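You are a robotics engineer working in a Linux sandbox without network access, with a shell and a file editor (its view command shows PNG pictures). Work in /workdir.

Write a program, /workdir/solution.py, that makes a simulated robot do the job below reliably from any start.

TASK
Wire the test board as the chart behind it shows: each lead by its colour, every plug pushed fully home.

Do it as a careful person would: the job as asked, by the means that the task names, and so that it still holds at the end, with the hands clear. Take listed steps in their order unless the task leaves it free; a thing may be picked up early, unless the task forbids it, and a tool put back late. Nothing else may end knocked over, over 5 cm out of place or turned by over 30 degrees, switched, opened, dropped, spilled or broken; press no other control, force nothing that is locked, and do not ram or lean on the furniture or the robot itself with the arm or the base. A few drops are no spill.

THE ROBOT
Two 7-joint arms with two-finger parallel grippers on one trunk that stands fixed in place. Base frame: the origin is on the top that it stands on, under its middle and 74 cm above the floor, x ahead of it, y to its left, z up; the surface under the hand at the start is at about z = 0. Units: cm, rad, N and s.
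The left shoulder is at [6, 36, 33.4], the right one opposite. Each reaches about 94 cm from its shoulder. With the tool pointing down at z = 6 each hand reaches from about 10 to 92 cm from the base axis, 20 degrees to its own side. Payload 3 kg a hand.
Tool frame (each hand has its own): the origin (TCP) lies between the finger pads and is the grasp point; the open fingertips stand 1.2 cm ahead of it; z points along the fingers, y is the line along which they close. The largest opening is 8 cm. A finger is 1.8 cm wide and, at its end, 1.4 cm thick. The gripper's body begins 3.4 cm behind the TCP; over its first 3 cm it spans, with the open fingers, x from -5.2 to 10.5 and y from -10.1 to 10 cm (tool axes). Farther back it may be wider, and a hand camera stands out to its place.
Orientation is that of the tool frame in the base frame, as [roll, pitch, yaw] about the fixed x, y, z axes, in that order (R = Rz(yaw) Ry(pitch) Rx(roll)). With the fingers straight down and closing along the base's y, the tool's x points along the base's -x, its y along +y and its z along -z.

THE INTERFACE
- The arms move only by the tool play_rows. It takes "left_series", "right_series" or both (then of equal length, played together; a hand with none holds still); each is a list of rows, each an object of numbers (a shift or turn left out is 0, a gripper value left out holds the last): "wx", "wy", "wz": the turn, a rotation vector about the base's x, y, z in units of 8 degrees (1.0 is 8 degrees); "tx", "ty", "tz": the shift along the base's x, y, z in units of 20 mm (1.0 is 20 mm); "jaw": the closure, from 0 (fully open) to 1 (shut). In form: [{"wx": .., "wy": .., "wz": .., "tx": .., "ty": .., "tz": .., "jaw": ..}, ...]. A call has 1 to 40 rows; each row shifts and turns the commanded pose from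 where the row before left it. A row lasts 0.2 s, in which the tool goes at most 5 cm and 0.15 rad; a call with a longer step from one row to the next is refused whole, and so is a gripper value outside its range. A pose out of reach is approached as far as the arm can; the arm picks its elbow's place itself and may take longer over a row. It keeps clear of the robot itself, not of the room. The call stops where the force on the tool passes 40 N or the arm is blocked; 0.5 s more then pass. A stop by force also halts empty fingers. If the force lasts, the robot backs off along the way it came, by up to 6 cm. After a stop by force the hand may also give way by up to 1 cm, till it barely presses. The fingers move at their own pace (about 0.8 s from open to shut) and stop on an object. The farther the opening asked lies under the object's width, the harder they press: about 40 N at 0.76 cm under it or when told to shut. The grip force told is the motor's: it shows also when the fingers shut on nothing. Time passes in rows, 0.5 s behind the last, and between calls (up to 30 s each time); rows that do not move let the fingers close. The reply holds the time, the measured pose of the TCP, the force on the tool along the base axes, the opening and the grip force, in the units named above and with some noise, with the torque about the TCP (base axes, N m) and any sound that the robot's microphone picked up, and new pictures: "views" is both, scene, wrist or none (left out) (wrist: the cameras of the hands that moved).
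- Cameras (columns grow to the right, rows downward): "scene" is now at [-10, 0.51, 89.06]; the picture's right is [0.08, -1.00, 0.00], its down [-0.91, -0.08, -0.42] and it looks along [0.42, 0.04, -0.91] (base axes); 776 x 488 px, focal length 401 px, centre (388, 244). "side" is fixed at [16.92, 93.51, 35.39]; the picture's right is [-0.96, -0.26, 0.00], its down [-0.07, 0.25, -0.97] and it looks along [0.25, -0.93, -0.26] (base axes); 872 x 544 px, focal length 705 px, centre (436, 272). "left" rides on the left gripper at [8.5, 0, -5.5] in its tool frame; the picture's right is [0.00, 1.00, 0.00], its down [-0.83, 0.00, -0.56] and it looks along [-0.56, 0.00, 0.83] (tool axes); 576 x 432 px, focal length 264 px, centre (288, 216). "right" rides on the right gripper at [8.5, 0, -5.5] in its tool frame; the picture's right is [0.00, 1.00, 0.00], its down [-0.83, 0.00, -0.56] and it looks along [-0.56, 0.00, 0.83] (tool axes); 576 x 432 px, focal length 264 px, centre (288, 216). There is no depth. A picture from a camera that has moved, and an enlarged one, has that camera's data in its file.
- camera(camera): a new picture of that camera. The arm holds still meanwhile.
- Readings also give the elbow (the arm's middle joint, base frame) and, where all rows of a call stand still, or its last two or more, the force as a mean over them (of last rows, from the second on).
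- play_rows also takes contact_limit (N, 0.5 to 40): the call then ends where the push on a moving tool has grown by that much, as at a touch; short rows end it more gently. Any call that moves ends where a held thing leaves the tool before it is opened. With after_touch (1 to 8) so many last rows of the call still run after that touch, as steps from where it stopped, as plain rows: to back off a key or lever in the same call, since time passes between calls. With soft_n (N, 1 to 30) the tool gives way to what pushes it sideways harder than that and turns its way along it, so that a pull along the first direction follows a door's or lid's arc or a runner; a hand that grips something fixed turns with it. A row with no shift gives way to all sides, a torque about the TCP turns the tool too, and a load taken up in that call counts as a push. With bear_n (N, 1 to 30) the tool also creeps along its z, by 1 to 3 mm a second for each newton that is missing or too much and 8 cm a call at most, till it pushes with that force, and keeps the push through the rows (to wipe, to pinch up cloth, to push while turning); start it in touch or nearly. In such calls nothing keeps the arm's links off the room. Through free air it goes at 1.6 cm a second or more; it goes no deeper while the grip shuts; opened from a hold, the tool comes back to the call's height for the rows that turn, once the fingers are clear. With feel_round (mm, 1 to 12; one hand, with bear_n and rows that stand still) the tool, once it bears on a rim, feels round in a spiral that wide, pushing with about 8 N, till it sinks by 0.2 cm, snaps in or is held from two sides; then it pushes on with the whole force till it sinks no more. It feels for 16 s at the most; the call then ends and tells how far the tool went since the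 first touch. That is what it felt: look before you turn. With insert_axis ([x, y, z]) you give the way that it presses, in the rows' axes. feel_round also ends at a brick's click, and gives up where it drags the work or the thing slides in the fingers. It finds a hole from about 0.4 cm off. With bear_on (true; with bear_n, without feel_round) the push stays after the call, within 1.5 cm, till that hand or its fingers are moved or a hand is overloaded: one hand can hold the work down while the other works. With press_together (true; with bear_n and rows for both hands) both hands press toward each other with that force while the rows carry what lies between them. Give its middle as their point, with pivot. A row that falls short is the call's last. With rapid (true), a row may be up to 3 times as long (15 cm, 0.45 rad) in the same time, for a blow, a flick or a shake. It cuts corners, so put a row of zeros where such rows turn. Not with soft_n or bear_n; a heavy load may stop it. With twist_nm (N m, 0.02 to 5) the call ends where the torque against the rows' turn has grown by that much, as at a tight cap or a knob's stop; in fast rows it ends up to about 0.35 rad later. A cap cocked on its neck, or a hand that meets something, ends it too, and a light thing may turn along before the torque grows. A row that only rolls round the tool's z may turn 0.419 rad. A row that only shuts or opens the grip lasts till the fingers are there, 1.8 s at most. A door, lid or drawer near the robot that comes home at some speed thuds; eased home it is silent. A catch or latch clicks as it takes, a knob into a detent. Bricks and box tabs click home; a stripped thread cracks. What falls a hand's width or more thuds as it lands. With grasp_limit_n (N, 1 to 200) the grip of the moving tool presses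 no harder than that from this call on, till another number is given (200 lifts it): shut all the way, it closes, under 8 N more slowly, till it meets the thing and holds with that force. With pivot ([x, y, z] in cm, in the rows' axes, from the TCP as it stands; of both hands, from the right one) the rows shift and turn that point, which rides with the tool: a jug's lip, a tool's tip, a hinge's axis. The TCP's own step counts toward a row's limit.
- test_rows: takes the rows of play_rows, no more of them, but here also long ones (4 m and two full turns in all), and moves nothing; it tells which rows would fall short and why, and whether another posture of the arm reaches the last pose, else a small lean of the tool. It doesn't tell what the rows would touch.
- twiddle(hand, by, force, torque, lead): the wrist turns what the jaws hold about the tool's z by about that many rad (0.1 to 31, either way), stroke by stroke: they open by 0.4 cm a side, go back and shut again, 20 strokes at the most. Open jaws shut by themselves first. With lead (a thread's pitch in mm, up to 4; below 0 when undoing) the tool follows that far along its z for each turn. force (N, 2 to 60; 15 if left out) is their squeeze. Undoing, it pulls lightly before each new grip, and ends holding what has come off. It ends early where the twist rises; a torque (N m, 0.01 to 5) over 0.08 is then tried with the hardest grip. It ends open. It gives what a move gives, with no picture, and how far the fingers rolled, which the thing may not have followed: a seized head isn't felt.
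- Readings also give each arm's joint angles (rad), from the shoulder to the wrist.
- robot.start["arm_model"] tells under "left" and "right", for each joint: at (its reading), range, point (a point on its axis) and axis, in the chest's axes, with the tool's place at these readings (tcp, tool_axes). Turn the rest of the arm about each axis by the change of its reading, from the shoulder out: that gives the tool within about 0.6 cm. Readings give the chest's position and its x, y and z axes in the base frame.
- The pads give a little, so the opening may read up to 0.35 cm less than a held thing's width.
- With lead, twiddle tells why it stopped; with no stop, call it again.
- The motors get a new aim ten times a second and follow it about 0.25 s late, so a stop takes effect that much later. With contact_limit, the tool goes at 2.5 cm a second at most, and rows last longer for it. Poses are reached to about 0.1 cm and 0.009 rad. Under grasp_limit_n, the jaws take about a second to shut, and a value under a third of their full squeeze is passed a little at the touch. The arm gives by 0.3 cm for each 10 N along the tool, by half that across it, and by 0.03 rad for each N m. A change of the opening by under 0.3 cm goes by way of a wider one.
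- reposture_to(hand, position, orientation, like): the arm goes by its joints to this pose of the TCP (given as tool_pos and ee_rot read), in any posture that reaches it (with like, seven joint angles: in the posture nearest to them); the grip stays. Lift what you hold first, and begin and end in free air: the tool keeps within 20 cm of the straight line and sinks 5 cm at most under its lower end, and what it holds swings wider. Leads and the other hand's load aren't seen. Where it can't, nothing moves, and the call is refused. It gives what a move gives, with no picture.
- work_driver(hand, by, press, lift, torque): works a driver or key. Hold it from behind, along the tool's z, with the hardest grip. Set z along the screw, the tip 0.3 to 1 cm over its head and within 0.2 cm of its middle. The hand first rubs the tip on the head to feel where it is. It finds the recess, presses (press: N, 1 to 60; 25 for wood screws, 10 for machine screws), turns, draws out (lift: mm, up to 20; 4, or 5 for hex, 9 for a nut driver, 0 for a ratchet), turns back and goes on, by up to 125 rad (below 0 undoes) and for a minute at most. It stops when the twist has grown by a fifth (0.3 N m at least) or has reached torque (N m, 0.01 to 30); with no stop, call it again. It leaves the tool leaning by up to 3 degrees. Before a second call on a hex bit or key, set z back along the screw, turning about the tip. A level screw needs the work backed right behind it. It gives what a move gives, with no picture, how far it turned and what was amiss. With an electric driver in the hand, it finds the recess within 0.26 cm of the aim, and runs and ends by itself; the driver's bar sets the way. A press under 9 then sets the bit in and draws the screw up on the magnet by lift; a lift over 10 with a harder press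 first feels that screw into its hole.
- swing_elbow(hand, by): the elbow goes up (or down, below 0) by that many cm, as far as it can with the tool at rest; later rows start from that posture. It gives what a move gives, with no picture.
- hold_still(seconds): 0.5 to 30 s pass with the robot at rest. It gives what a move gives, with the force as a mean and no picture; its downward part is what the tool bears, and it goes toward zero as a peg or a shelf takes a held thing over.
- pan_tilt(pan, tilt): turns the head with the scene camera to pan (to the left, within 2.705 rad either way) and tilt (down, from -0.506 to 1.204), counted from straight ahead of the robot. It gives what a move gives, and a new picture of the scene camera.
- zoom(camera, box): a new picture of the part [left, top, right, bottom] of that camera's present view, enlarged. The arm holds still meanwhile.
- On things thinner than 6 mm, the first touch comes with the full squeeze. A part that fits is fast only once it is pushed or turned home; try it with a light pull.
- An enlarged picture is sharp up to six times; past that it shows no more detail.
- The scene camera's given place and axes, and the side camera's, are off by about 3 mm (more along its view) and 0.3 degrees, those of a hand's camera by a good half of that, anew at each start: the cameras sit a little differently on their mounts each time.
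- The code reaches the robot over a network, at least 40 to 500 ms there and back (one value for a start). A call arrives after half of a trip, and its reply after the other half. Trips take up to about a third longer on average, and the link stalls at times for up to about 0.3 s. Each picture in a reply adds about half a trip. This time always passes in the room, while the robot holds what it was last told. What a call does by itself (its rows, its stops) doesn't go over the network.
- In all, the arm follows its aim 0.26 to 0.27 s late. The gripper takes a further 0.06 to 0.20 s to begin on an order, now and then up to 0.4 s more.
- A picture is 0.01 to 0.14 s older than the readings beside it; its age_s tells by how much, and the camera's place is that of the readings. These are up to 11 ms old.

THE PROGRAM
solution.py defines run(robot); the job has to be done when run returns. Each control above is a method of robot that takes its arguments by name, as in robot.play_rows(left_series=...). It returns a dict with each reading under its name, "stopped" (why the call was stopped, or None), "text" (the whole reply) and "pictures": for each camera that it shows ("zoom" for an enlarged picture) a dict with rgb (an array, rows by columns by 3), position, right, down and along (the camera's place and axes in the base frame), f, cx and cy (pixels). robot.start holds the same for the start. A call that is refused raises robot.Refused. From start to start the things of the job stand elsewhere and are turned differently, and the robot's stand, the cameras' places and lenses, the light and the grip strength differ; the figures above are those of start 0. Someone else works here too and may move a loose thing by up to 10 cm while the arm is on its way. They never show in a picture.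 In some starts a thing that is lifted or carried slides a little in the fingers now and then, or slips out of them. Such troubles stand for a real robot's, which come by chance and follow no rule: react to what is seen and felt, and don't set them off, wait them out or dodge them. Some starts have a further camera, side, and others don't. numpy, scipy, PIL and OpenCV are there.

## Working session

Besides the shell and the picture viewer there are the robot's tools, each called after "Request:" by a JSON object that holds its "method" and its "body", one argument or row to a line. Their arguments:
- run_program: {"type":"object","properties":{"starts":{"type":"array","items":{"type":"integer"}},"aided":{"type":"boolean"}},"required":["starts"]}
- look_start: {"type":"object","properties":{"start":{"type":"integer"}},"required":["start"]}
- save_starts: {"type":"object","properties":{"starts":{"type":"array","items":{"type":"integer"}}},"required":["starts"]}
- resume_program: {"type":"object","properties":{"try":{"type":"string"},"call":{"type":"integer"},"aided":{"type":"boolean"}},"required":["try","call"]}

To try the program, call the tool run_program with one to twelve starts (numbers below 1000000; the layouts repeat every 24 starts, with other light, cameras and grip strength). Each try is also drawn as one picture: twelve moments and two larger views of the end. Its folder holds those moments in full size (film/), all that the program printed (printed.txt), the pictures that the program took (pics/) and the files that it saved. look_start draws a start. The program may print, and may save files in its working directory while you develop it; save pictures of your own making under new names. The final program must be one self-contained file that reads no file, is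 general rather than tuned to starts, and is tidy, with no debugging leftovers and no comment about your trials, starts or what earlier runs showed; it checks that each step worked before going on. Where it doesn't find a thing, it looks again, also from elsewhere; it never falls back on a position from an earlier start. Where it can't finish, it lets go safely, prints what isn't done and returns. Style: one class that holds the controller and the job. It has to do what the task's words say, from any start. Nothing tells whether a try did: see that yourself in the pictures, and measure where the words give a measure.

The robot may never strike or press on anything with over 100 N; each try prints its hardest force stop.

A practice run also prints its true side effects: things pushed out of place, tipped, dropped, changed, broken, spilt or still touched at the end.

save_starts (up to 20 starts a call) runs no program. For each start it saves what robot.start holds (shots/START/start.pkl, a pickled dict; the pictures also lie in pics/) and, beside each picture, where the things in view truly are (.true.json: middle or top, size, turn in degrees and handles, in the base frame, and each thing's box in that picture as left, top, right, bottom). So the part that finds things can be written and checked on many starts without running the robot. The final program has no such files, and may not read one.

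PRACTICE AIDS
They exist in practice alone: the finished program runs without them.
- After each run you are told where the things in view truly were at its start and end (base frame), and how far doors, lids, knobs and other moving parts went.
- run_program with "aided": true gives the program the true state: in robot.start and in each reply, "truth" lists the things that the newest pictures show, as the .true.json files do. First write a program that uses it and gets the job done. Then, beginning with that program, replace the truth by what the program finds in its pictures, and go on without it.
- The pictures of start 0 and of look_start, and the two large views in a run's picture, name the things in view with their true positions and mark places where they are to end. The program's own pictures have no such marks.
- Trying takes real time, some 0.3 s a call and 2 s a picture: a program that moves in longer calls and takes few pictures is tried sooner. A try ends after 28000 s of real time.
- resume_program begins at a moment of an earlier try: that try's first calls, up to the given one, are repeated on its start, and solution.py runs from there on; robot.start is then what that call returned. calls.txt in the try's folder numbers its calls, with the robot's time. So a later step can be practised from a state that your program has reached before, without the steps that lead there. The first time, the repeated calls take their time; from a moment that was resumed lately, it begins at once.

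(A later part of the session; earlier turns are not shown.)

```bash
cd /workdir && sed -n 1,420p src/30_job.py
```

```text
# ---------------------------------------------------------------- the job

class Wiring:
    """The controller and the job. A step that fails raises RuntimeError and is tried anew."""

    def __init__(self, robot):
        self.robot, self.state = robot, robot.start
        self.postures, self.shades, self.mounts = {}, {}, {}
        for hand in HANDS:
            pic, (position, axes) = robot.start["pictures"][hand], self.pose(hand)
            self.mounts[hand] = dict(pic, position=(pic["position"] - position) @ axes,
                                     **{key: pic[key] @ axes for key in ("right", "down", "along")})
        self.scene, self.scene_shift = None, np.zeros(3)
        self.origin, self.yaw, self.span = None, 0.0, None
        self.sockets, self.maps, self.plugs, self.misses = [], {}, [], []

    # ------------------------------------------------------------ moving

    def pose(self, hand):
        return (np.array(self.state[f"{hand}_tool_pos"]),
                Rotation.from_euler("xyz", self.state[f"{hand}_ee_rot"]).as_matrix())

    def rows(self, hand, waypoints, step, angle=0.13):
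        """Rows that lead from the hand's pose through these poses in straight lines."""
        rows, (position, axes) = [], self.pose(hand)
        for target, target_axes in waypoints:
            shift, turn = target - position, Rotation.from_matrix(target_axes @ axes.T).as_rotvec()
            count = int(max(np.linalg.norm(shift) / step, np.linalg.norm(turn) / angle)) + 1
            rows += [dict(zip(ROW_KEYS, (np.r_[shift / 2, np.degrees(turn) / 8] / count).tolist()))] * count
            position, axes = target, target_axes
        return rows

    def play(self, hand, rows, **options):
        self.state = self.robot.play_rows(**{f"{hand}_series": rows}, **options)
        return self.state["stopped"]

    def move(self, hand, *waypoints, step=4.0, opening=None, **options):
        """Goes through the poses, and tells whether the hand got to the last."""
        rows = self.rows(hand, waypoints, step) + [{"tx": 0.0}]
        if opening:
            rows[0] = dict(rows[0], jaw=1 - opening / 8)
        for first in range(0, len(rows), 40):
            if self.play(hand, rows[first:first + 40], **options):
                return False
        return np.linalg.norm(self.pose(hand)[0] - waypoints[-1][0]) < 0.8

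    def flight(self, start, end):
        """A way between two poses that stays above the board."""
        return [(at_height(position, max(position[2], FLIGHT_Z)), axes) for position, axes in (start, end)] + [end]

    def fly(self, hand, position, axes, opening=None):
        if not self.move(hand, *self.flight(self.pose(hand), (position, axes)), opening=opening):
            raise RuntimeError(f"the {hand} hand fell short of its aim")

    def reaches(self, hand, *waypoints):
        rows = self.rows(hand, waypoints, np.inf, np.inf)
        return "fall short" not in self.robot.test_rows(**{f"{hand}_series": rows})["text"]

    def set_opening(self, hand, opening):
        self.play(hand, [{"jaw": 1 - opening / 8}])
        return self.state[f"{hand}_width"]

    def holds_plug(self, hand):
        return self.state[f"{hand}_width"] > 1.0 and self.state[f"{hand}_grip_force"] > 10

    def park(self, hand):
        """Takes the hand out of the way of the head camera and the other arm, always in one posture."""
        place, axes = np.array(PARK[hand]), tool_axes(0.0)
        here, present = self.pose(hand)
        if np.linalg.norm(here - place) > 2:
            self.move(hand, (at_height(here, max(here[2], FLIGHT_Z)), present),
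                      ((40.0, here[1], max(here[2], 30.0)), axes), (place, axes))
        joints = self.state[f"{hand}_joint angles"]
        posture = self.postures.setdefault(hand, joints)
        if np.abs(np.subtract(joints, posture)).max() > 0.5:
            self.state = self.robot.reposture_to(hand=hand, position=place.tolist(),
                                                 orientation=[np.pi, 0.0, np.pi], like=list(posture))

    # ------------------------------------------------------------ looking

    def zoom(self, camera, points):
        """An enlarged picture that just holds these points."""
        view, shift = self.scene, self.scene_shift
        if camera in HANDS:
            mount, (position, axes), shift = self.mounts[camera], self.pose(camera), np.zeros(3)
            view = dict(mount, position=position + axes @ mount["position"],
                        **{key: axes @ mount[key] for key in ("right", "down", "along")})
        size, pixels = np.array(view["rgb"].shape[1::-1]), project(view, points - shift)
        half = size / 2 * np.clip((np.ptp(pixels, axis=0) / size).max(), 1 / 6, 1)
        middle = np.clip((pixels.min(0) + pixels.max(0)) / 2, half, size - half)
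        box = np.clip([middle - half, middle + half], 0, size).ravel().tolist()
        pic = self.robot.zoom(camera=camera, box=box)["pictures"]["zoom"]
        return dict(pic, position=pic["position"] + shift)

    def from_board(self, points):
        """Depth behind the board's front, distance to the left and height."""
        return (points - self.origin) @ turned(self.yaw)

    def at_board(self, place, depth=0.0, across=0.0, up=0.0):
        return place + turned(self.yaw) @ (depth, across, up)

    def read_task(self):
        """Finds the sockets by their labels, and in the chart the colour that belongs to each."""
        for pan, tilt in ((0.0, 1.05), (0.12, 0.95), (-0.12, 1.12), (0.0, 1.0)):
            self.state = self.robot.pan_tilt(pan=pan, tilt=tilt)
            self.scene = self.state["pictures"]["scene"]
            self.shades["scene"] = table_shade(self.scene)
            labels = self.find_labels(20 * pan)
            if len(labels) < 2:
                continue
            middle = np.mean([labels[0].place, labels[-1].place], 0) * (1, 1, 0)
            rows = read_chart(self.zoom("scene", middle + lattice((8, 26), (-29, 29), 14.0)))
            if len(rows) != len(TINTS) or {row.colour for row in rows} != set(TINTS):
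                continue
            matches = np.array([[same_word(word, label.word) for label in labels]
                                for row in rows for word in row.words])
            words, chosen = linear_sum_assignment(-matches)
            if len(words) == len(matches) and matches[words, chosen].min() > 0.35:
                self.lay_out([(rows[word // 2].colour, labels[label].place)
                              for word, label in zip(words, chosen)])
                return
        raise RuntimeError("the chart could not be matched with the board's labels")

    def find_labels(self, offset):
        """The row of labels on top of the devices, from left to right."""
        labels = []
        for y in np.array([37.5, 12.5, -12.5, -37.5]) + offset:
            middle = np.array([46.0, y, 0.0])
            pic = self.zoom("scene", middle + lattice((-9, 9), (-17, 17), DEVICE_TOP))
            labels += [label for label in read_labels(pic, middle)
                       if all(np.linalg.norm(label.place - known.place) > 1.5 for known in labels)]
        row_x = np.median([label.place[0] for label in labels] or [0])
        return sorted((label for label in labels if abs(label.place[0] - row_x) < 3),
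                      key=lambda label: -label.place[1])

    def lay_out(self, labelled):
        """Sets up the board's frame and its sockets from the places of their labels."""
        places = np.array([place for _, place in labelled])
        self.yaw = -np.arctan(np.polyfit(places[:, 1], places[:, 0], 1)[0])
        self.origin = at_height(self.at_board(places.mean(0), -LABEL_DEPTH), 0.0)
        across = self.from_board(places)[:, 1]
        self.span = (across.min() - 5.0, across.max() + 6.0)
        self.sockets = [SimpleNamespace(colour=colour, across=y, shape=None, seen={}, wired_by=None)
                        for (colour, _), y in zip(labelled, across)]
        self.sockets.sort(key=lambda socket: -socket.across)

    def place_of(self, socket):
        return self.at_board(self.origin, 0.0, socket.across, SOCKET_Z)

    def align_cameras(self):
        """Corrects the head camera's place by a socket that a hand's camera has measured."""
        socket = min(self.sockets, key=lambda socket: abs(socket.across))
        hand = HANDS[int(self.place_of(socket)[1] > 0)]
        self.scene_shift = at_height(self.measure(hand, socket) - self.place_of(socket), 0.0)
        self.origin = self.origin + self.scene_shift

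    def measure(self, hand, socket):
        """Where a socket's mouth is, as this hand's camera sees it from two sides."""
        guess, axes = self.place_of(socket), tool_axes(self.yaw, LEAN)
        for height, side in ((5.0, 4.0), (4.0, 2.5), (6.5, 3.0)):
            if hand in socket.seen:
                break
            pics = []
            for across in (side, -side):
                position = self.at_board(guess, -4.5, across, height)
                if pics:
                    self.move(hand, (position, axes))
                else:
                    self.fly(hand, position, axes, opening=8.0)
                pics.append(self.zoom(hand, guess + cube(2.6)))
            sights = {shape: [find_outline(pic, guess, self.yaw, shape, 1.4) for pic in pics]
                      for shape in OUTLINE}
            shape = max(sights, key=lambda shape: min(contrast for _, contrast in sights[shape]))
            place, miss = triangulate(pics, [pixel for pixel, _ in sights[shape]])
            if miss < 0.08 and (np.abs(place - guess) < (1.6, 1.4, 0.6)).all():
                socket.seen[hand], socket.shape = place, shape
        if hand not in socket.seen:
            raise RuntimeError(f"a socket for the {socket.colour} lead was not found")
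        return socket.seen[hand]

    def open_sockets(self, colour):
        return [socket for socket in self.sockets if socket.colour == colour and not socket.wired_by]

    def survey(self):
        """Maps the cables and the loose plugs from the head camera."""
        for hand in HANDS:
            self.park(hand)
        pics = [self.zoom("scene", lattice((12, 54), (-3 * side, 60 * side))) for side in (1, -1)]
        self.read_table([(pic, pic["rgb"].shape[0]) for pic in pics], self.shades["scene"])

    def read_table(self, views, shade):
        depth, across, _ = np.moveaxis(self.from_board(map_points(0.0)), -1, 0)
        covered = (depth > -PLANK_LIP) & (across > self.span[0] - 0.5) & (across < self.span[1] + 0.5)
        self.maps, self.plugs = colour_maps(views, shade, covered), []
        for colour, mask in self.maps.items():
            wanted = len(self.open_sockets(colour))
            self.plugs += find_plugs(mask, colour)[:wanted] if wanted else []

    def search(self):
        """Maps the table anew from the hands' cameras, for plugs that the head camera missed."""
        views = []
        for hand, y in (("left", -26.0), ("left", 0.0), ("right", 26.0)):
            self.park(HANDS[hand == "left"])
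            self.fly(hand, np.array([31.0, y, 25.0]), tool_axes(0.0), opening=8.0)
            views.append((self.robot.camera(camera=hand)["pictures"][hand], 280))
        self.park("right")
        self.read_table(views, table_shade(views[1][0]))

    def refine(self, hand, plug):
        """Corrects a lying plug's place by the camera of the hand above it."""
        lift = np.mean([socket.seen[hand][2] - SOCKET_Z for socket in self.sockets if hand in socket.seen])
        pic = self.zoom(hand, plug.centre + cube(3.5))
        self.shades[hand] = np.median(np.log(pic["rgb"][::4, ::4].reshape(-1, 3) + 4.0), 0)

        def poses(values):
            return plug.centre + lift * UP + values[:, :2] @ np.eye(3)[:2], turned(plug.yaw + values[:, 2])

        fit = fit_plug(pic, self.shades[hand], plug.colour, poses, (0.5, 0.5, 0.08))
        if fit.score < 0.4 or np.linalg.norm(fit.values[:2]) > 1.6:
            raise RuntimeError(f"the {plug.colour} plug is no longer where it was")
        return SimpleNamespace(colour=plug.colour, centre=fit.centre, yaw=plug.yaw + fit.values[2])

    def find_in_hand(self, hand, colour, held):
        """The held plug's centre and axes in the tool's frame, starting from what was last known."""
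        position, axes = self.pose(hand)
        centre, plug_axes = position + axes @ held.centre, axes @ held.axes
        pic = self.zoom(hand, centre + cube(2.0))

        def poses(values):
            return centre + values[:, :3] @ plug_axes.T, plug_axes @ turned(0.0, values[:, 3])

        fit = fit_plug(pic, self.shades[hand], colour, poses, (0.2, 0.2, 0.2, 0.07))
        if fit.score < 0.4:
            raise RuntimeError(f"the {colour} plug was not seen clearly in the fingers")
        return SimpleNamespace(centre=(fit.centre - position) @ axes, axes=axes.T @ fit.axes)

    def gap_at(self, socket):
        """How far the plug in this socket stands out of it; None if it isn't there."""
        hand = socket.wired_by
        home = self.at_board(socket.seen[hand], -BODY[0])
        self.fly(hand, self.at_board(home, -2.0, 0.0, 7.0), tool_axes(self.yaw, LEAN), opening=8.0)
        pic = self.zoom(hand, home + cube(2.6))

        def poses(values):
            return home + values @ turned(self.yaw).T, turned(np.full(len(values), self.yaw))

        fit = fit_plug(pic, self.shades[hand], socket.colour, poses, (0.5, 0.08, 0.01))
        return -fit.values[0] if fit.score > 0.4 else None

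    # ------------------------------------------------------------ planning

    def headroom(self, points):
        """The least height of these points over the table, the board and the plugs in it."""
        depth, across, height = self.from_board(points).T
        beside = (across < self.span[0] - 0.5) | (across > self.span[1] + 0.5)
        floor = np.select([beside, depth > 1.2, depth > -0.4, depth > -PLANK_LIP - 0.3],
                          [0.0, KNOB_TOP + 0.3, DEVICE_TOP + 0.2, PLANK_TOP + 0.2], 0.0)
        for socket in self.sockets:
            if socket.wired_by:
                over = (np.abs(across - socket.across) < BODY[1] + 0.4) & (depth > -BODY[0] - BOOT_END - 0.5)
                floor = np.where(over, np.maximum(floor, SOCKET_Z + BODY[2] + 0.2), floor)
        return (height - floor).min()

    def plugs_under(self, spots, but):
        """Whether any loose plug but this one lies under these spots."""
        for plug in self.plugs:
            along, across, _ = ((spots - plug.centre) @ turned(plug.yaw)).T
            half = np.where(np.abs(along) < BODY[0] + 0.1, BODY[1], np.where(along > 0, 0.6, 0.35))
            if plug is not but and ((np.abs(along) < 2.8) & (np.abs(across) < half + 0.1)).any():
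                return True
        return False

    def cables_under(self, spots):
        """The share of these spots with a cable on the table, and with one that hangs from a socket."""
        lying = sample(sum(self.maps.values()), map_pixels(spots)[None]).mean()
        heights = np.interp(self.from_board(spots)[:, 0], (-14, -6), (0.7, SOCKET_Z))
        eye = self.scene["position"]
        shown = eye + (spots - eye) * ((eye[2] - 0.7) / (eye[2] - heights))[:, None]
        colours = {socket.colour for socket in self.sockets if socket.wired_by}
        hanging = sum((sample(self.maps[colour], map_pixels(shown)[None]) * (heights > 1)).mean()
                      for colour in colours)
        return lying, hanging

    def grip_on(self, hand, plug, socket):
        """The least awkward way for this hand to take a plug to its socket; None if it has no room."""
        best, front = None, self.at_board(self.place_of(socket), -3.0, 0.0, 0.8)
        for cost, skew, lean, back, slack in GRIPS:
            if best and cost >= best.cost:
                break
            grip = grip_pose(plug, SimpleNamespace(hand=hand, skew=skew, lean=lean, back=back, slack=slack, clear=0.13))
            cost += strain(hand, grip.position, grip.axes) + strain(hand, front, tool_axes(self.yaw, lean))
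            if best and cost >= best.cost or self.headroom(grip.position + hand_points(grip.opening) @ grip.axes.T) < 0:
                continue
            spots = at_height(grip.position, 0.0) + finger_prints(grip.opening) @ turned(plug.yaw + skew).T
            spots = spots[np.abs((spots - plug.centre) @ turned(plug.yaw))[:, 1] > BODY[1] + 0.3]
            if self.plugs_under(spots, plug):
                continue
            lying, hanging = self.cables_under(spots)
            grip.cost = cost + 0.5 * (lying > 0.01) + 2 * lying + 40 * hanging
            grip.clear = 0.55 if lying > 0.01 else 0.13
            if not best or grip.cost < best.cost:
                best = grip
        return best and grip_pose(plug, best)

    def pairs(self, colour):
        """A lead's loose plugs, each with the socket that keeps the lead from crossing itself."""
        plugs, sockets = [plug for plug in self.plugs if plug.colour == colour], self.open_sockets(colour)
        if len(plugs) == 2:
            leftward = np.cross(UP, heading(plugs[0].yaw) + heading(plugs[1].yaw))
            plugs.sort(key=lambda plug: -plug.centre @ leftward)
        elif plugs:
            sockets.sort(key=lambda socket: np.linalg.norm(self.place_of(socket) - plugs[0].centre))
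        return list(zip(plugs, sockets))

    def hindrance(self, colour, plug, socket):
        """How much the loop of a wired lead would hinder a plug of another on its way to its socket."""
        ends = np.array([end.across for end in self.sockets if end.colour == colour])
        depth, across, _ = self.from_board(plug.centre)
        overhung = 3.0 * ramp(np.abs(across - ends).min(), 5.0, 2.5) * ramp(depth, -14.0, -5.0)
        enclosed = ramp(np.hypot(2 * (across - ends.mean()) / (np.ptp(ends) + 2), min(0.0, depth + 7) / 11), 1.2, 0.9)
        if ends.min() < socket.across < ends.max():
            return overhung + 0.2 * enclosed
        stretch = np.abs(socket.across - ends).sum()
        return overhung + enclosed * (1.0 + 3.0 * ramp(stretch, 26.0, 38.0) + ramp(depth, -8.0, -13.0))

    def order_costs(self, pairs):
        """For each lead: the hindrance of the best order of work that begins with it."""
        harm = {(one, other): sum(self.hindrance(one, *pair) for pair in pairs[other])
                for one, other in permutations(pairs, 2)}
        costs = dict.fromkeys(pairs, np.inf)
        for order in permutations(pairs):
            total = sum(harm[one, other] for index, one in enumerate(order) for other in order[index + 1:])
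            costs[order[0]] = min(costs[order[0]], total)
        return costs

    def upset(self, plug, socket):
        """How much wiring this plug first would upset the plug at its lead's other end."""
        for partner in self.plugs:
            if partner.colour == plug.colour and partner is not plug:
                depth, across, _ = self.from_board(partner.centre)
                beyond = (socket.across - across) * np.sign(across - self.from_board(plug.centre)[1])
                return (2.0 * ramp(beyond, -5, 0) + 2.0 * ramp(abs(beyond), 6, 3) * ramp(depth, -13, -6)
                        + 0.15 * max(0.0, abs(beyond) - 20))
        return -6.0 if len(self.open_sockets(plug.colour)) == 1 else 2.0

    def choices(self):
        """The ways to go on, the most promising first. One without a grip frees the plug first."""
        pairs = {colour: self.pairs(colour) for colour in TINTS if self.pairs(colour)}
        choices = []
        for colour, order_cost in self.order_costs(pairs).items() if pairs else ():
            for plug, socket in pairs[colour]:
                for hand in HANDS + (None,):
                    grip = hand and self.grip_on(hand, plug, socket)
                    if grip or not hand:
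                        cost = (grip.cost if grip else 5.0) + order_cost + self.upset(plug, socket)
                        cost += sum(3.0 if by == hand else 1.0 for by, place in self.misses
                                    if np.linalg.norm(plug.centre - place) < 3)
                        choices.append(SimpleNamespace(plug=plug, socket=socket, hand=hand, grip=grip, cost=cost))
        return sorted(choices, key=lambda choice: choice.cost)

    def feasible(self, choice):
        """Whether the arm can go the whole way that this choice asks of it."""
        if not choice.grip:
            return True
        hand, grip = choice.hand, choice.grip
        front = self.at_board(self.place_of(choice.socket), -3.0, 0.0, 0.8)
        facing, hover = tool_axes(self.yaw, grip.lean), (grip.position + 8 * UP, grip.axes)
        return self.reaches(hand, *self.flight(self.pose(hand), (self.at_board(front, -1.5, 0.0, 4.0), facing)), hover,
                            (grip.position, grip.axes), *self.carry_way((grip.position, grip.axes), (front, facing)))

    def holds_on_cable(self, plug):
        """Poses in which a hand can pinch a plug's cable, the best first."""
        holds = []
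        others = sum(mask for colour, mask in self.maps.items() if colour != plug.colour)
        for index, (point, yaw) in enumerate(trace_cable(self.maps[plug.colour], plug, 15.0)):
            for skew in (0.0, -0.4, 0.4) if index >= 3 else ():
                position, axes = at_height(point, FINGER_END + 0.08), tool_axes(yaw + skew)
                spots = at_height(point, 0.0) + finger_prints(2.2) @ turned(yaw + skew).T
                if self.headroom(position + hand_points(2.2) @ axes.T) < 0 or self.plugs_under(spots, None):
                    continue
                cost = (0.1 * index + abs(skew) + 20 * sample(others, map_pixels(spots)[None]).mean()
                        + 40 * self.cables_under(spots)[1] + 0.3 * abs(wrap(yaw + skew - self.yaw)))
                holds += [SimpleNamespace(hand=hand, pose=(position, axes), behind=BOOT_END + 0.5 * index,
                                          cost=cost + strain(hand, position, axes)) for hand in HANDS]
        return sorted(holds, key=lambda hold: hold.cost)

    def clear_spot(self, near, plug):
        """A place by this point where a plug can lie facing the board, with room for the fingers."""
        depth, across, _ = self.from_board(near)
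        spots = self.origin + lattice(np.arange(-19, -9.5), across + np.arange(-9, 9.5), BODY[2]) @ turned(self.yaw).T
        room = lattice(np.linspace(-2.5, 2.5, 11), np.linspace(-3, 3, 13)) @ turned(self.yaw).T
        others = sum(mask for colour, mask in self.maps.items() if colour != plug.colour)
        costs = 0.1 * np.linalg.norm(spots - near, axis=1) + 10 * sample(others, map_pixels(spots[:, None] + room)).mean(1)
        for other in self.plugs:
            if other is not plug:
                costs += np.maximum(0, 6.5 - np.linalg.norm(spots - other.centre, axis=1))
        for socket in self.sockets:
            if socket.colour == plug.colour and socket.wired_by:
                costs += 0.3 * np.maximum(0, np.linalg.norm(spots - self.place_of(socket), axis=1) - 22)
        return spots[np.argmin(costs)]

    # ------------------------------------------------------------ handling

    def pick(self, hand, plug, grip):
        """Takes a plug off the table, and tells how it sits in the tool's frame."""
        self.fly(hand, grip.position + 8 * UP, grip.axes, opening=grip.opening)
        plug = self.refine(hand, plug)
        grip = grip_pose(plug, grip)
        self.move(hand, (at_height(grip.position, 6.8), grip.axes))
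        self.move(hand, (grip.position, grip.axes), step=0.5, contact_limit=6.0)
        if self.pose(hand)[0][2] > grip.position[2] + 0.6:
            raise RuntimeError(f"the fingers met something beside the {plug.colour} plug")
        width = self.set_opening(hand, 0.0)
        if not HELD_WIDTH[0] < width < HELD_WIDTH[1]:
            self.set_opening(hand, grip.opening)
            raise RuntimeError(f"the fingers closed to {width} cm on the {plug.colour} plug")
        position, axes = self.pose(hand)
        return SimpleNamespace(centre=(plug.centre - position) @ axes * (1, 0, 1), axes=tool_axes(0.0, grip.lean).T)
```

```bash
cd /workdir && sed -n '421,$p' src/30_job.py; cat src/90_dev.py
```

```text
    def holding_pose(self, held, centre):
        """The tool's pose that puts the held plug there, level and facing the board."""
        axes = turned(self.yaw) @ held.axes.T
        return centre - axes @ held.centre, axes

    def carry_way(self, start, end):
        """A low way between two poses that keeps a held plug clear of the board and the plugs in it."""
        backed = [(self.at_board(at_height(position, CARRY_Z), min(0.0, -8.0 - self.from_board(position)[0])), axes)
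                  for position, axes in (start, end)]
        return [(at_height(start[0], CARRY_Z), start[1]), *backed, (at_height(end[0], CARRY_Z - 0.8), end[1]), end]

    def carry(self, hand, end):
        arrived = self.move(hand, *self.carry_way(self.pose(hand), end), step=1.0, contact_limit=8.0)
        if not self.holds_plug(hand):
            raise RuntimeError("the plug slipped out of the fingers")
        if not arrived:
            raise RuntimeError("the lead was held back on its way")

    def insert(self, hand, socket, held):
        """Lines the plug up with its socket and pushes it home; tells whether it was heard to snap in."""
        mouth, tip = socket.seen[hand], BODY[0] + TIP_LENGTH[socket.shape]
        for reach in (3.0, 4.0, 5.0):
            held = self.find_in_hand(hand, socket.colour, held)
            lean = np.arcsin(held.axes[2, 0])
            if not 0.05 < lean < 0.6:
                raise RuntimeError(f"the {socket.colour} plug has turned in the fingers")
            self.move(hand, self.holding_pose(held, self.at_board(mouth, -tip - 0.35)), step=0.5, contact_limit=8.0)
            self.play(hand, [{"tx": 0.0}] * 3, bear_n=18.0, feel_round=reach, insert_axis=heading(self.yaw).tolist())
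            position, axes = self.pose(hand)
            gap = (mouth - position - axes @ held.centre) @ heading(self.yaw) - BODY[0]
            snapped = "snap" in self.state.get("heard", "")
            if self.holds_plug(hand) and gap < 0.6:
                return snapped
            self.move(hand, self.holding_pose(held, self.at_board(mouth, -tip - 2.0)), step=0.5)
            if not self.holds_plug(hand):
                raise RuntimeError("the plug slipped out of the fingers")
        raise RuntimeError(f"the {socket.colour} plug did not go in")

    def release(self, hand):
        """Opens just enough to clear the plug, and draws the fingers out upward."""
        self.set_opening(hand, 2.05)
        position, axes = self.pose(hand)
        self.move(hand, (self.at_board(position, -0.4, 0.0, 2.6), axes), step=1.0)

    def put_down(self, hand, plug):
        """Lays what the hand holds on a clear spot and lets go."""
        position, axes = self.pose(hand)
        spot, level = self.clear_spot(position, plug), tool_axes(self.yaw, LEAN)
        self.move(hand, (at_height(position, CARRY_Z), axes), (at_height(spot, CARRY_Z), level), step=1.0, contact_limit=8.0)
        self.move(hand, (at_height(self.pose(hand)[0], 1.7), self.pose(hand)[1]), step=0.5, contact_limit=4.0)
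        self.set_opening(hand, 3.0)

    def wire(self, plug, socket, grip):
        hand = grip.hand
        mouth = self.measure(hand, socket)
        held = self.pick(hand, plug, grip)
        try:
            self.carry(hand, self.holding_pose(held, self.at_board(mouth, -BODY[0] - TIP_LENGTH[socket.shape] - 2.0)))
            snapped = self.insert(hand, socket, held)
        except RuntimeError:
            if self.holds_plug(hand):
                self.put_down(hand, plug)
            raise
        self.release(hand)
        socket.wired_by = hand
        if not snapped:
            self.secure(socket)

    def pull_out(self, plug):
        """Draws a plug that no hand can take as it lies to a clear spot, by its cable."""
        spot, level = self.clear_spot(plug.centre, plug), tool_axes(self.yaw)
        for hold in self.holds_on_cable(plug)[:12]:
            hand, (position, axes) = hold.hand, hold.pose
            end = at_height(self.at_board(spot, -hold.behind), position[2] + 0.5)
            way = [(position + UP, axes), (self.at_board(position, -2.0, 0.0, 1.0), axes), (end + 0.5 * UP, level), (end, level)]
            if self.reaches(hand, *self.flight(self.pose(hand), hold.pose), *way):
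                break
        else:
            raise RuntimeError(f"there is no room to take the {plug.colour} lead")
        self.fly(hand, at_height(position, 6.8), axes, opening=2.2)
        self.move(hand, (position, axes), step=0.5, contact_limit=5.0)
        if self.pose(hand)[0][2] > position[2] + 0.5:
            raise RuntimeError(f"the fingers met something beside the {plug.colour} cable")
        self.set_opening(hand, 0.0)
        self.move(hand, *way, step=1.0, contact_limit=6.0)
        self.set_opening(hand, 2.2)

    def press_home(self, socket, gap):
        """Pushes a plug that stands out of its socket, with the fingers astride its boot."""
        hand, axes = socket.wired_by, tool_axes(self.yaw, LEAN)
        behind = self.at_board(socket.seen[hand], -gap - 2 * BODY[0] - 2.4, 0.0, 0.8)
        self.move(hand, (behind + 3 * UP, axes), opening=1.05)
        if self.move(hand, (behind, axes), (self.at_board(behind, 0.9), axes), step=0.5, contact_limit=5.0):
            self.play(hand, [{"tx": 0.0}] * 3, bear_n=22.0, feel_round=1.0, insert_axis=heading(self.yaw).tolist())
        position, axes = self.pose(hand)
        self.move(hand, (self.at_board(position, -0.5), axes), (self.at_board(position, -0.5, 0.0, 3.0), axes), step=1.0)

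    def secure(self, socket):
        """Looks whether a plug is home and pushes it if not. Failing that, its socket counts as open."""
        for pushes_left in (2, 1, 0):
            gap = self.gap_at(socket)
            if gap is not None and gap < 0.2:
                return
            if gap is not None and pushes_left:
                self.press_home(socket, gap)
        socket.wired_by = None

    def check(self):
        """Goes over every plug in the board."""
        for hand in HANDS:
            self.park(HANDS[hand == "left"])
            for socket in self.sockets:
                if socket.wired_by == hand:
                    self.secure(socket)

    def step(self):
        """Does the next thing that the table calls for."""
        self.survey()
        if len(self.plugs) < sum(not socket.wired_by for socket in self.sockets):
            self.search()
        choice = next(filter(self.feasible, self.choices()), None)
        if not choice:
            raise RuntimeError("no loose plug was found")
        self.misses.append((choice.hand, choice.plug.centre))
        if choice.grip:
            self.wire(choice.plug, choice.socket, choice.grip)
            self.misses.pop()
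        else:
            self.pull_out(choice.plug)

    def run(self):
        for hand in HANDS:
            self.park(hand)
        self.read_task()
        self.align_cameras()
        for _ in range(18):
            try:
                self.step()
                if all(socket.wired_by for socket in self.sockets):
                    self.check()
                if all(socket.wired_by for socket in self.sockets):
                    break
            except (RuntimeError, self.robot.Refused) as setback:
                print(f"Trying again: {setback}.")
        for hand in HANDS:
            self.park(hand)


def run(robot):
    Wiring(robot).run()


# ================= dev hooks
import pickle as _pk, time as _tm, traceback as _tb
np.set_printoptions(precision=2, suppress=True, linewidth=200)
_LOG = open("log.txt", "w"); _JL = open("joints.txt", "w"); _D = SimpleNamespace(calls=0, truth=None, fits=[], w=None, n=0, texts=[])
def _log(*a):
    print(f"[{_D.calls}]", *a, file=_LOG, flush=True)
def _fmt(v):
    if isinstance(v, SimpleNamespace):
        return "{" + " ".join(f"{k}={_fmt(x)}" for k, x in vars(v).items() if k not in ("axes", "seen", "word", "score", "shape", "wired_by", "position", "cost")) + "}"
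    if isinstance(v, (float, np.floating)): return f"{v:.2f}"
    if isinstance(v, (list, tuple)): return "(" + " ".join(_fmt(x) for x in v) + ")"
    if isinstance(v, np.ndarray) and v.ndim > 1: return "M"
    return str(v)
class _Robot:
    def __init__(s, r):
        s.r, s.start, s.Refused = r, r.start, r.Refused
    def __getattr__(s, name):
        f = getattr(s.r, name)
        def g(**k):
            try:
                out = f(**k)
            except s.r.Refused as e:
                _log("REFUSED", name, e); raise
            _D.calls += 1
            if out.get("truth"): _D.truth = out["truth"]
            if name in ("play_rows", "reposture_to") and (out.get("stopped") or out.get("heard") or name != "play_rows"):
                h = "left" if "left_series" in k or k.get("hand") == "left" else "right"
                _log("   ", name, h, out[h + "_tool_pos"], out[h + "_contact_force"], out[h + "_width"], (out.get("stopped") or "").split(": ")[-1][:60], out.get("heard", ""), out.get(f"the {h} tool went since the first touch", ""))
            if name == "play_rows":
                h = "left" if "left_series" in k else "right"
                print(_D.calls, h[0], out[h + "_tool_pos"], out[h + "_joint angles"], out[h + "_contact_force"], out[h + "_width"], file=_JL, flush=True)
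            if name == "test_rows" and "short" in out["text"]: _log("   ", out["text"][:200])
            return out
        return g
def _wrap(name, before=False):
    f = getattr(Wiring, name)
    def g(self, *a, **k):
        if before: _log(">", name, _fmt(a))
        try:
            out = f(self, *a, **k)
        except RuntimeError as e:
            _log("!", name, e); raise
        if not before: _log(name, _fmt(out))
        return out
    setattr(Wiring, name, g)
for _n in ("measure", "gap_at", "set_opening"): _wrap(_n)
for _n in ("wire", "pull_out", "put_down", "press_home", "search"):
    if hasattr(Wiring, _n): _wrap(_n, True)
_fit = fit_plug
def fit_plug(pic, shade, colour, poses, spread):
    out = _fit(pic, shade, colour, poses, spread)
    _D.colour, _D.shade = colour, shade
    c, a = poses(np.zeros((1, len(spread))))
    _D.fits.append(dict(call=_D.calls, centre0=c[0], axes0=a[0], centre=out.centre, axes=out.axes, score=out.score, n=len(spread), kind=_tb.extract_stack()[-2].name, colour=_D.colour, shade=_D.shade))
    _pk.dump(_D.fits, open("fits.pkl", "wb"))
    t = ""
    things = _D.truth.get("things", _D.truth) if isinstance(_D.truth, dict) else _D.truth
    P = [x for x in things or [] if x["name"] == _D.colour + " plug"]
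    if P:
        x = min(P, key=lambda x: np.linalg.norm(out.centre - x["centre"]))
        t = f"err {out.centre + 0.15 * out.axes[:, 0] - x['centre']} tilt {x.get('tilt')} rise {np.degrees(np.arcsin(out.axes[2, 0])):.1f}"
    _log("   fit", out.values, f"{out.score:.2f}", t)
    return out
_ch = Wiring.choices
def _choices(self):
    out = _ch(self)
    seen = []
    top = [c for c in out if not (any(c.plug is p for p in seen) or seen.append(c.plug))]
    _log("plugs", " ".join(f"{c.plug.colour[0]}({c.plug.centre[0]:.0f},{c.plug.centre[1]:.0f},{np.degrees(c.plug.yaw):.0f}|{c.plug.score:.1f}|{c.cost:.1f}{(c.hand or 'X')[0]})" for c in top))
    m = self.maps
    im = np.stack([m["blue"] + m["white"], m["green"] + m["yellow"] + m["white"], m["red"] + m["yellow"] + m["white"]], -1)
    cv2.imwrite(f"map_{_D.calls:03d}.png", np.clip(im * 255, 0, 255).astype(np.uint8))
    return out
Wiring.choices = _choices
def run(robot):
    w = Wiring(_Robot(robot))
    try:
        w.run()
    finally:
        _log("end", w.state["time_s"], [s.wired_by and s.wired_by[0] for s in w.sockets])
        print("calls", _D.calls, "time", w.state["time_s"], "wired", sum(bool(s.wired_by) for s in w.sockets))
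```

```bash
cd /workdir && cat lg.sh showmaps.py showfit.py; ls runs | tail -20; ./lg.sh runs/012_start1 200 | grep -v "fit .*0\.[6-9][0-9] err"
```

```text
#!/bin/sh
grep -v -e "] measure" -e "reposture" -e "set_opening 2.0" -e "set_opening 1.9" -e "set_opening 1.6" -e "sank and bears.*snap" $1/log.txt | sed -e 's/colour=//g; s/centre=//g; s/ *opening=[0-9.]*//; s/  */ /g' | cut -c1-${2:-170}
from showfit import *
run=sys.argv[1]
Z=zooms(run);ims=[]
for f in sorted(glob.glob(run+'/map_*.png')):
    c=int(f[-7:-4])
    if len(sys.argv)>2 and str(c) not in sys.argv[2:]: continue
    ks=[k for k in Z if k<=c][-2:]
    a,b=load(Z[ks[0]]),load(Z[ks[1]])
    s=8 if len(sys.argv)<3 else 15
    w=41 if len(sys.argv)<3 else 55
    im=np.hstack([top(a,14,52,0,w,s,.7),top(b,14,52,-w,0,s,.7)])
    cv2.putText(im,str(c),(5,25),0,.9,(255,0,255),2);ims.append(im)
sv(grid(ims,3 if len(sys.argv)<3 else 1),'a')
from lib import *
exec(open('src/10_head.py').read()+open('src/20_vision.py').read())
def boxdraw(im,p,c,a,col):
    h=BODY-BEVEL*0.3
    C=np.array([(x,y,z) for x in(-1,1) for y in(-1,1) for z in(-1,1)])
    uv=project(p,c+(C*h)@a.T)
    for i in range(8):
        for j in range(i):
            if np.abs(C[i]-C[j]).sum()==2: cv2.line(im,tuple((uv[i]*8).astype(int)),tuple((uv[j]*8).astype(int)),col,1,cv2.LINE_AA,3)
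def zooms(run):
    calls=[int(l.split()[0]) for l in open(run+'/calls.txt') if l.split()[-1]=='zoom']
    fs=sorted((f[:-4] for f in glob.glob(run+'/pics/*_zoom.png')),key=lambda f:int(f.split('/')[-1].split('_')[0]))
    assert len(calls)==len(fs),(len(calls),len(fs))
    return dict(zip(calls,fs))
def getfits(run,kind=None):
    F=pickle.load(open(run+'/fits.pkl','rb'))
    Z=zooms(run)
    F=[f for f in F if not kind or f['kind']==kind]
    for f in F:
        f['pic']=load(Z[f['call']]); f['run']=run
    return [f for f in F if not kind or f['kind']==kind]
if __name__=='__main__':
    ims=[]
    for f in getfits(sys.argv[1],sys.argv[2]):
        if len(sys.argv)>3 and str(f['call']) not in sys.argv[3:]: continue
        p=f['pic'];im=p['rgb'].copy()
        boxdraw(im,p,f['centre'],f['axes'],(255,0,255))
        cv2.putText(im,f"{f['call']} {f['score']:.2f}",(5,20),0,.7,(255,255,0),2)
        m=np.dstack([plug_view(p,f['shade'],f['colour'],f['centre0'])[...,0]*255]*3).astype(np.uint8)
        ims+=[im,m]
    g=grid(ims,4)
    sv(cv2.resize(g,None,fx=.8,fy=.8,interpolation=cv2.INTER_AREA),'a')
008_start10
008_start11
008_start12
008_start2
008_start3
008_start4
008_start5
008_start6
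008_start7
008_start8
008_start9
009_start0
010_start0
011_start6
012_start0
012_start1
012_start2
012_start3
012_start6
012_start7
[15] plugs w(36,10,6|1.3|8.7l) y(33,-3,5|1.3|9.4l) w(35,20,8|1.3|10.1r) y(34,-13,2|1.3|10.2l) r(42,-24,16|1.3|14.4l) b(40,31,-2|1.3|15.6r) g(27,17,7|1.3|16.1r) g(28,7,5|1.3|16.5r) r(45,-33,14|1.3|16.9
[16] > wire ({white [36.2 9.54 0.75] yaw=0.11} {white across=-19.78} {hand=left skew=0.00 lean=0.21 back=0.35 slack=1.50 clear=0.13})
[34] plugs w(33,16,64|1.3|5.5r) b(40,31,-2|1.3|7.9r) b(40,41,-1|1.3|10.2l) y(33,-3,5|1.3|14.0l) r(42,-24,16|1.3|14.2l) y(34,-13,2|1.3|15.5l) g(30,6,-22|1.3|15.6X) g(30,3,5|1.2|16.2X) r(45,-33,14|1.3|1
[35] > wire ({white [33.42 16.23 0.75] yaw=1.12} {white across=-0.14} {hand=right skew=0.00 lean=0.21 back=0.35 slack=1.50 clear=0.13})
[50] plugs b(40,31,-2|1.3|1.9r) b(40,41,-1|1.3|4.3l) g(32,1,-10|1.3|9.3r) y(34,-13,2|1.3|10.8l) g(35,3,-47|1.3|11.7X) y(33,-3,4|1.3|12.3X) r(42,-24,16|1.3|18.5l) r(45,-33,14|1.3|20.9r)
[51] > wire ({blue [39.92 30.95 0.75] yaw=-0.04} {blue across=3.14} {hand=right skew=0.00 lean=0.21 back=0.35 slack=1.50 clear=0.13})
[69] plugs b(38,35,54|1.3|-4.5r) g(32,1,-9|1.3|6.7r) g(35,3,-47|1.3|9.2X) y(34,-13,3|1.3|10.9l) y(33,-3,4|1.3|12.3X) r(42,-24,16|1.3|18.5l) r(45,-33,14|1.3|20.9r)
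[70] > wire ({blue [37.98 35.29 0.75] yaw=0.94} {blue across=17.58} {hand=right skew=-0.30 lean=0.31 back=0.35 slack=1.50 clear=0.13})
[88] plugs g(32,1,-9|1.3|4.2r) g(35,3,-46|1.3|6.8X) y(34,-13,2|1.3|10.8l) y(33,-3,5|1.3|12.3X) r(42,-24,16|1.3|18.5l) r(45,-33,14|1.3|20.9r)
[89] > wire ({green [32.21 0.89 0.75] yaw=-0.16} {green across=9.74} {hand=right skew=0.00 lean=0.21 back=0.85 slack=0.80 clear=0.55})
[99] play_rows right [35.57, 12.17, 6.66] [2.3, -5.9, -1.4] 1.65 the force on the tool changed by as much as was asked; the c 
[99] > put_down (right {green [32.21 0.89 0.75] yaw=-0.16})
[100] play_rows right [34.59, 15.4, 6.95] [0.5, -0.5, -0.1] 1.65 pop 
[101] play_rows right [34.64, 15.45, 2.33] [-0.5, 0.6, 2.0] 1.65 the force on the tool changed by as much as was asked; the c 
[102] set_opening 3.04
[102] ! wire the lead was held back on its way
[105] plugs g(35,15,8|1.3|2.6r) y(33,-3,5|1.3|5.4l) y(34,-13,2|1.3|6.2l) r(42,-24,16|1.3|7.6l) g(35,9,-82|1.3|8.0X) r(45,-33,14|1.3|10.1r)
[106] > wire ({green [35.46 15.26 0.75] yaw=0.14} {green across=26.06} {hand=right skew=0.30 lean=0.42 back=0.35 slack=1.50 clear=0.55})
[112] fit [ 0.47 0.11 -0.07] 0.56 err [ 0.57 0.19 -0.59] tilt 92 rise 0.0
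[123] play_rows right [43.6, 33.03, 4.29] [-0.7, 0.7, 0.5] 1.66 it sank and bears again, or is held from two sides; the comm [0.9, -0.02, -0.54]
[127] gap_at 0.49
[127] > press_home ({green across=26.06} 0.49)
[130] play_rows right [41.1, 33.04, 5.06] [-8.5, 0.1, -0.6] 1.09 snap [0.42, -0.03, 0.13]
[133] gap_at -0.05
[136] plugs g(33,14,-98|1.3|-5.8r) y(33,-3,5|1.3|2.4l) y(34,-13,2|1.3|3.2l) r(42,-24,16|1.3|8.2l) r(45,-33,14|1.3|10.1r)
[137] right hand would fall short: row 4, 5, 6, 7, 8 (row 4: the arm would meet the robot's body; short by 1.1 cm and 0.244 rad; another posture of the arm reaches the last pose)
[138] > wire ({green [32.72 13.9 0.75] yaw=-1.71} {green across=9.74} {hand=left skew=0.00 lean=0.21 back=0.35 slack=1.50 clear=0.13})
[157] plugs y(33,-3,5|1.3|1.0l) y(34,-13,2|1.3|1.8l) r(42,-24,16|1.3|8.2l) r(45,-33,14|1.3|10.1r)
[158] > wire ({yellow [33.22 -3.07 0.75] yaw=0.08} {yellow across=6.42} {hand=left skew=0.00 lean=0.21 back=0.35 slack=1.50 clear=0.13})
[176] plugs y(34,-11,-63|1.3|-4.0l) r(42,-24,16|1.3|3.5l) r(45,-33,14|1.3|5.3r)
[177] > wire ({yellow [ 34.26 -10.78 0.75] yaw=-1.11} {yellow across=-11.30} {hand=left skew=0.15 lean=0.21 back=0.35 slack=1.50 clear=0.13})
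[195] plugs r(42,-24,16|1.3|3.3l) r(45,-33,14|1.3|5.1r)
[196] > wire ({red [ 41.54 -23.51 0.75] yaw=0.28} {red across=-3.42} {hand=left skew=0.15 lean=0.31 back=0.35 slack=1.50 clear=0.13})
[215] plugs r(38,-22,-56|1.3|-2.5l)
[216] > wire ({red [ 37.85 -22.39 0.75] yaw=-0.98} {red across=-28.26} {hand=left skew=0.60 lean=0.31 back=0.35 slack=1.50 clear=0.13})
[233] gap_at 0.05
[235] gap_at -0.02
[237] gap_at -0.05
[239] gap_at -0.05
[241] fit [ 1.45 -0.13 -0. ] 0.23 err [ 1.53 -20.24 0.27] tilt 90 rise -0.0
[241] gap_at None
[243] fit [ 1.44 -0.12 -0. ] 0.23 err [ 1.52 -20.23 0.27] tilt 90 rise -0.0
[243] gap_at None
[245] fit [ 1.42 -0.07 -0. ] 0.20 err [ 1.51 -20.18 0.27] tilt 90 rise -0.0
[245] gap_at None
[247] gap_at 0.04
[250] gap_at -0.05
[252] gap_at -0.07
[254] gap_at 0.08
[256] fit [-0.19 0.28 -0.01] 0.57 err [-0.14 0.02 0.14] tilt 90 rise -0.0
[256] gap_at 0.19
[259] plugs w(29,9,-39|1.1|-5.0r)
[260] > wire ({white [28.78 9.38 0.75] yaw=-0.68} {white across=-19.78} {hand=right skew=0.15 lean=0.21 back=0.35 slack=1.50 clear=0.55})
[270] play_rows right [29.54, 7.98, 6.77] [0.5, 0.5, 0.2] 1.76 the force on the tool changed by as much as was asked; the c 
[270] > put_down (right {white [28.78 9.38 0.75] yaw=-0.68})
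[271] play_rows right [27.68, 7.99, 6.75] [4.1, 2.4, -0.7] 1.74 the force on the tool changed by as much as was asked; the c 
[272] play_rows right [27.7, 8.09, 2.02] [2.6, 1.1, 0.0] 1.74 the force on the tool changed by as much as was asked; the c 
[273] set_opening 3.02
[273] ! wire the lead was held back on its way
[276] plugs w(28,8,-24|1.3|-4.3l)
[277] > wire ({white [28.44 8.22 0.75] yaw=-0.41} {white across=-19.78} {hand=left skew=0.00 lean=0.21 back=0.35 slack=1.50 clear=0.13})
[290] gap_at 0.02
[292] gap_at 0.21
[292] > press_home ({yellow across=6.42} 0.21)
[298] gap_at 0.01
[300] gap_at -0.06
[302] gap_at -0.03
[304] gap_at 0.00
[306] gap_at 0.05
[309] gap_at -0.01
[311] gap_at -0.04
[313] gap_at 0.09
[315] gap_at 0.19
[316] end 732.5 ['r', 'r', 'l', 'l', 'r', 'r', 'l', 'l', 'l', 'l']
```

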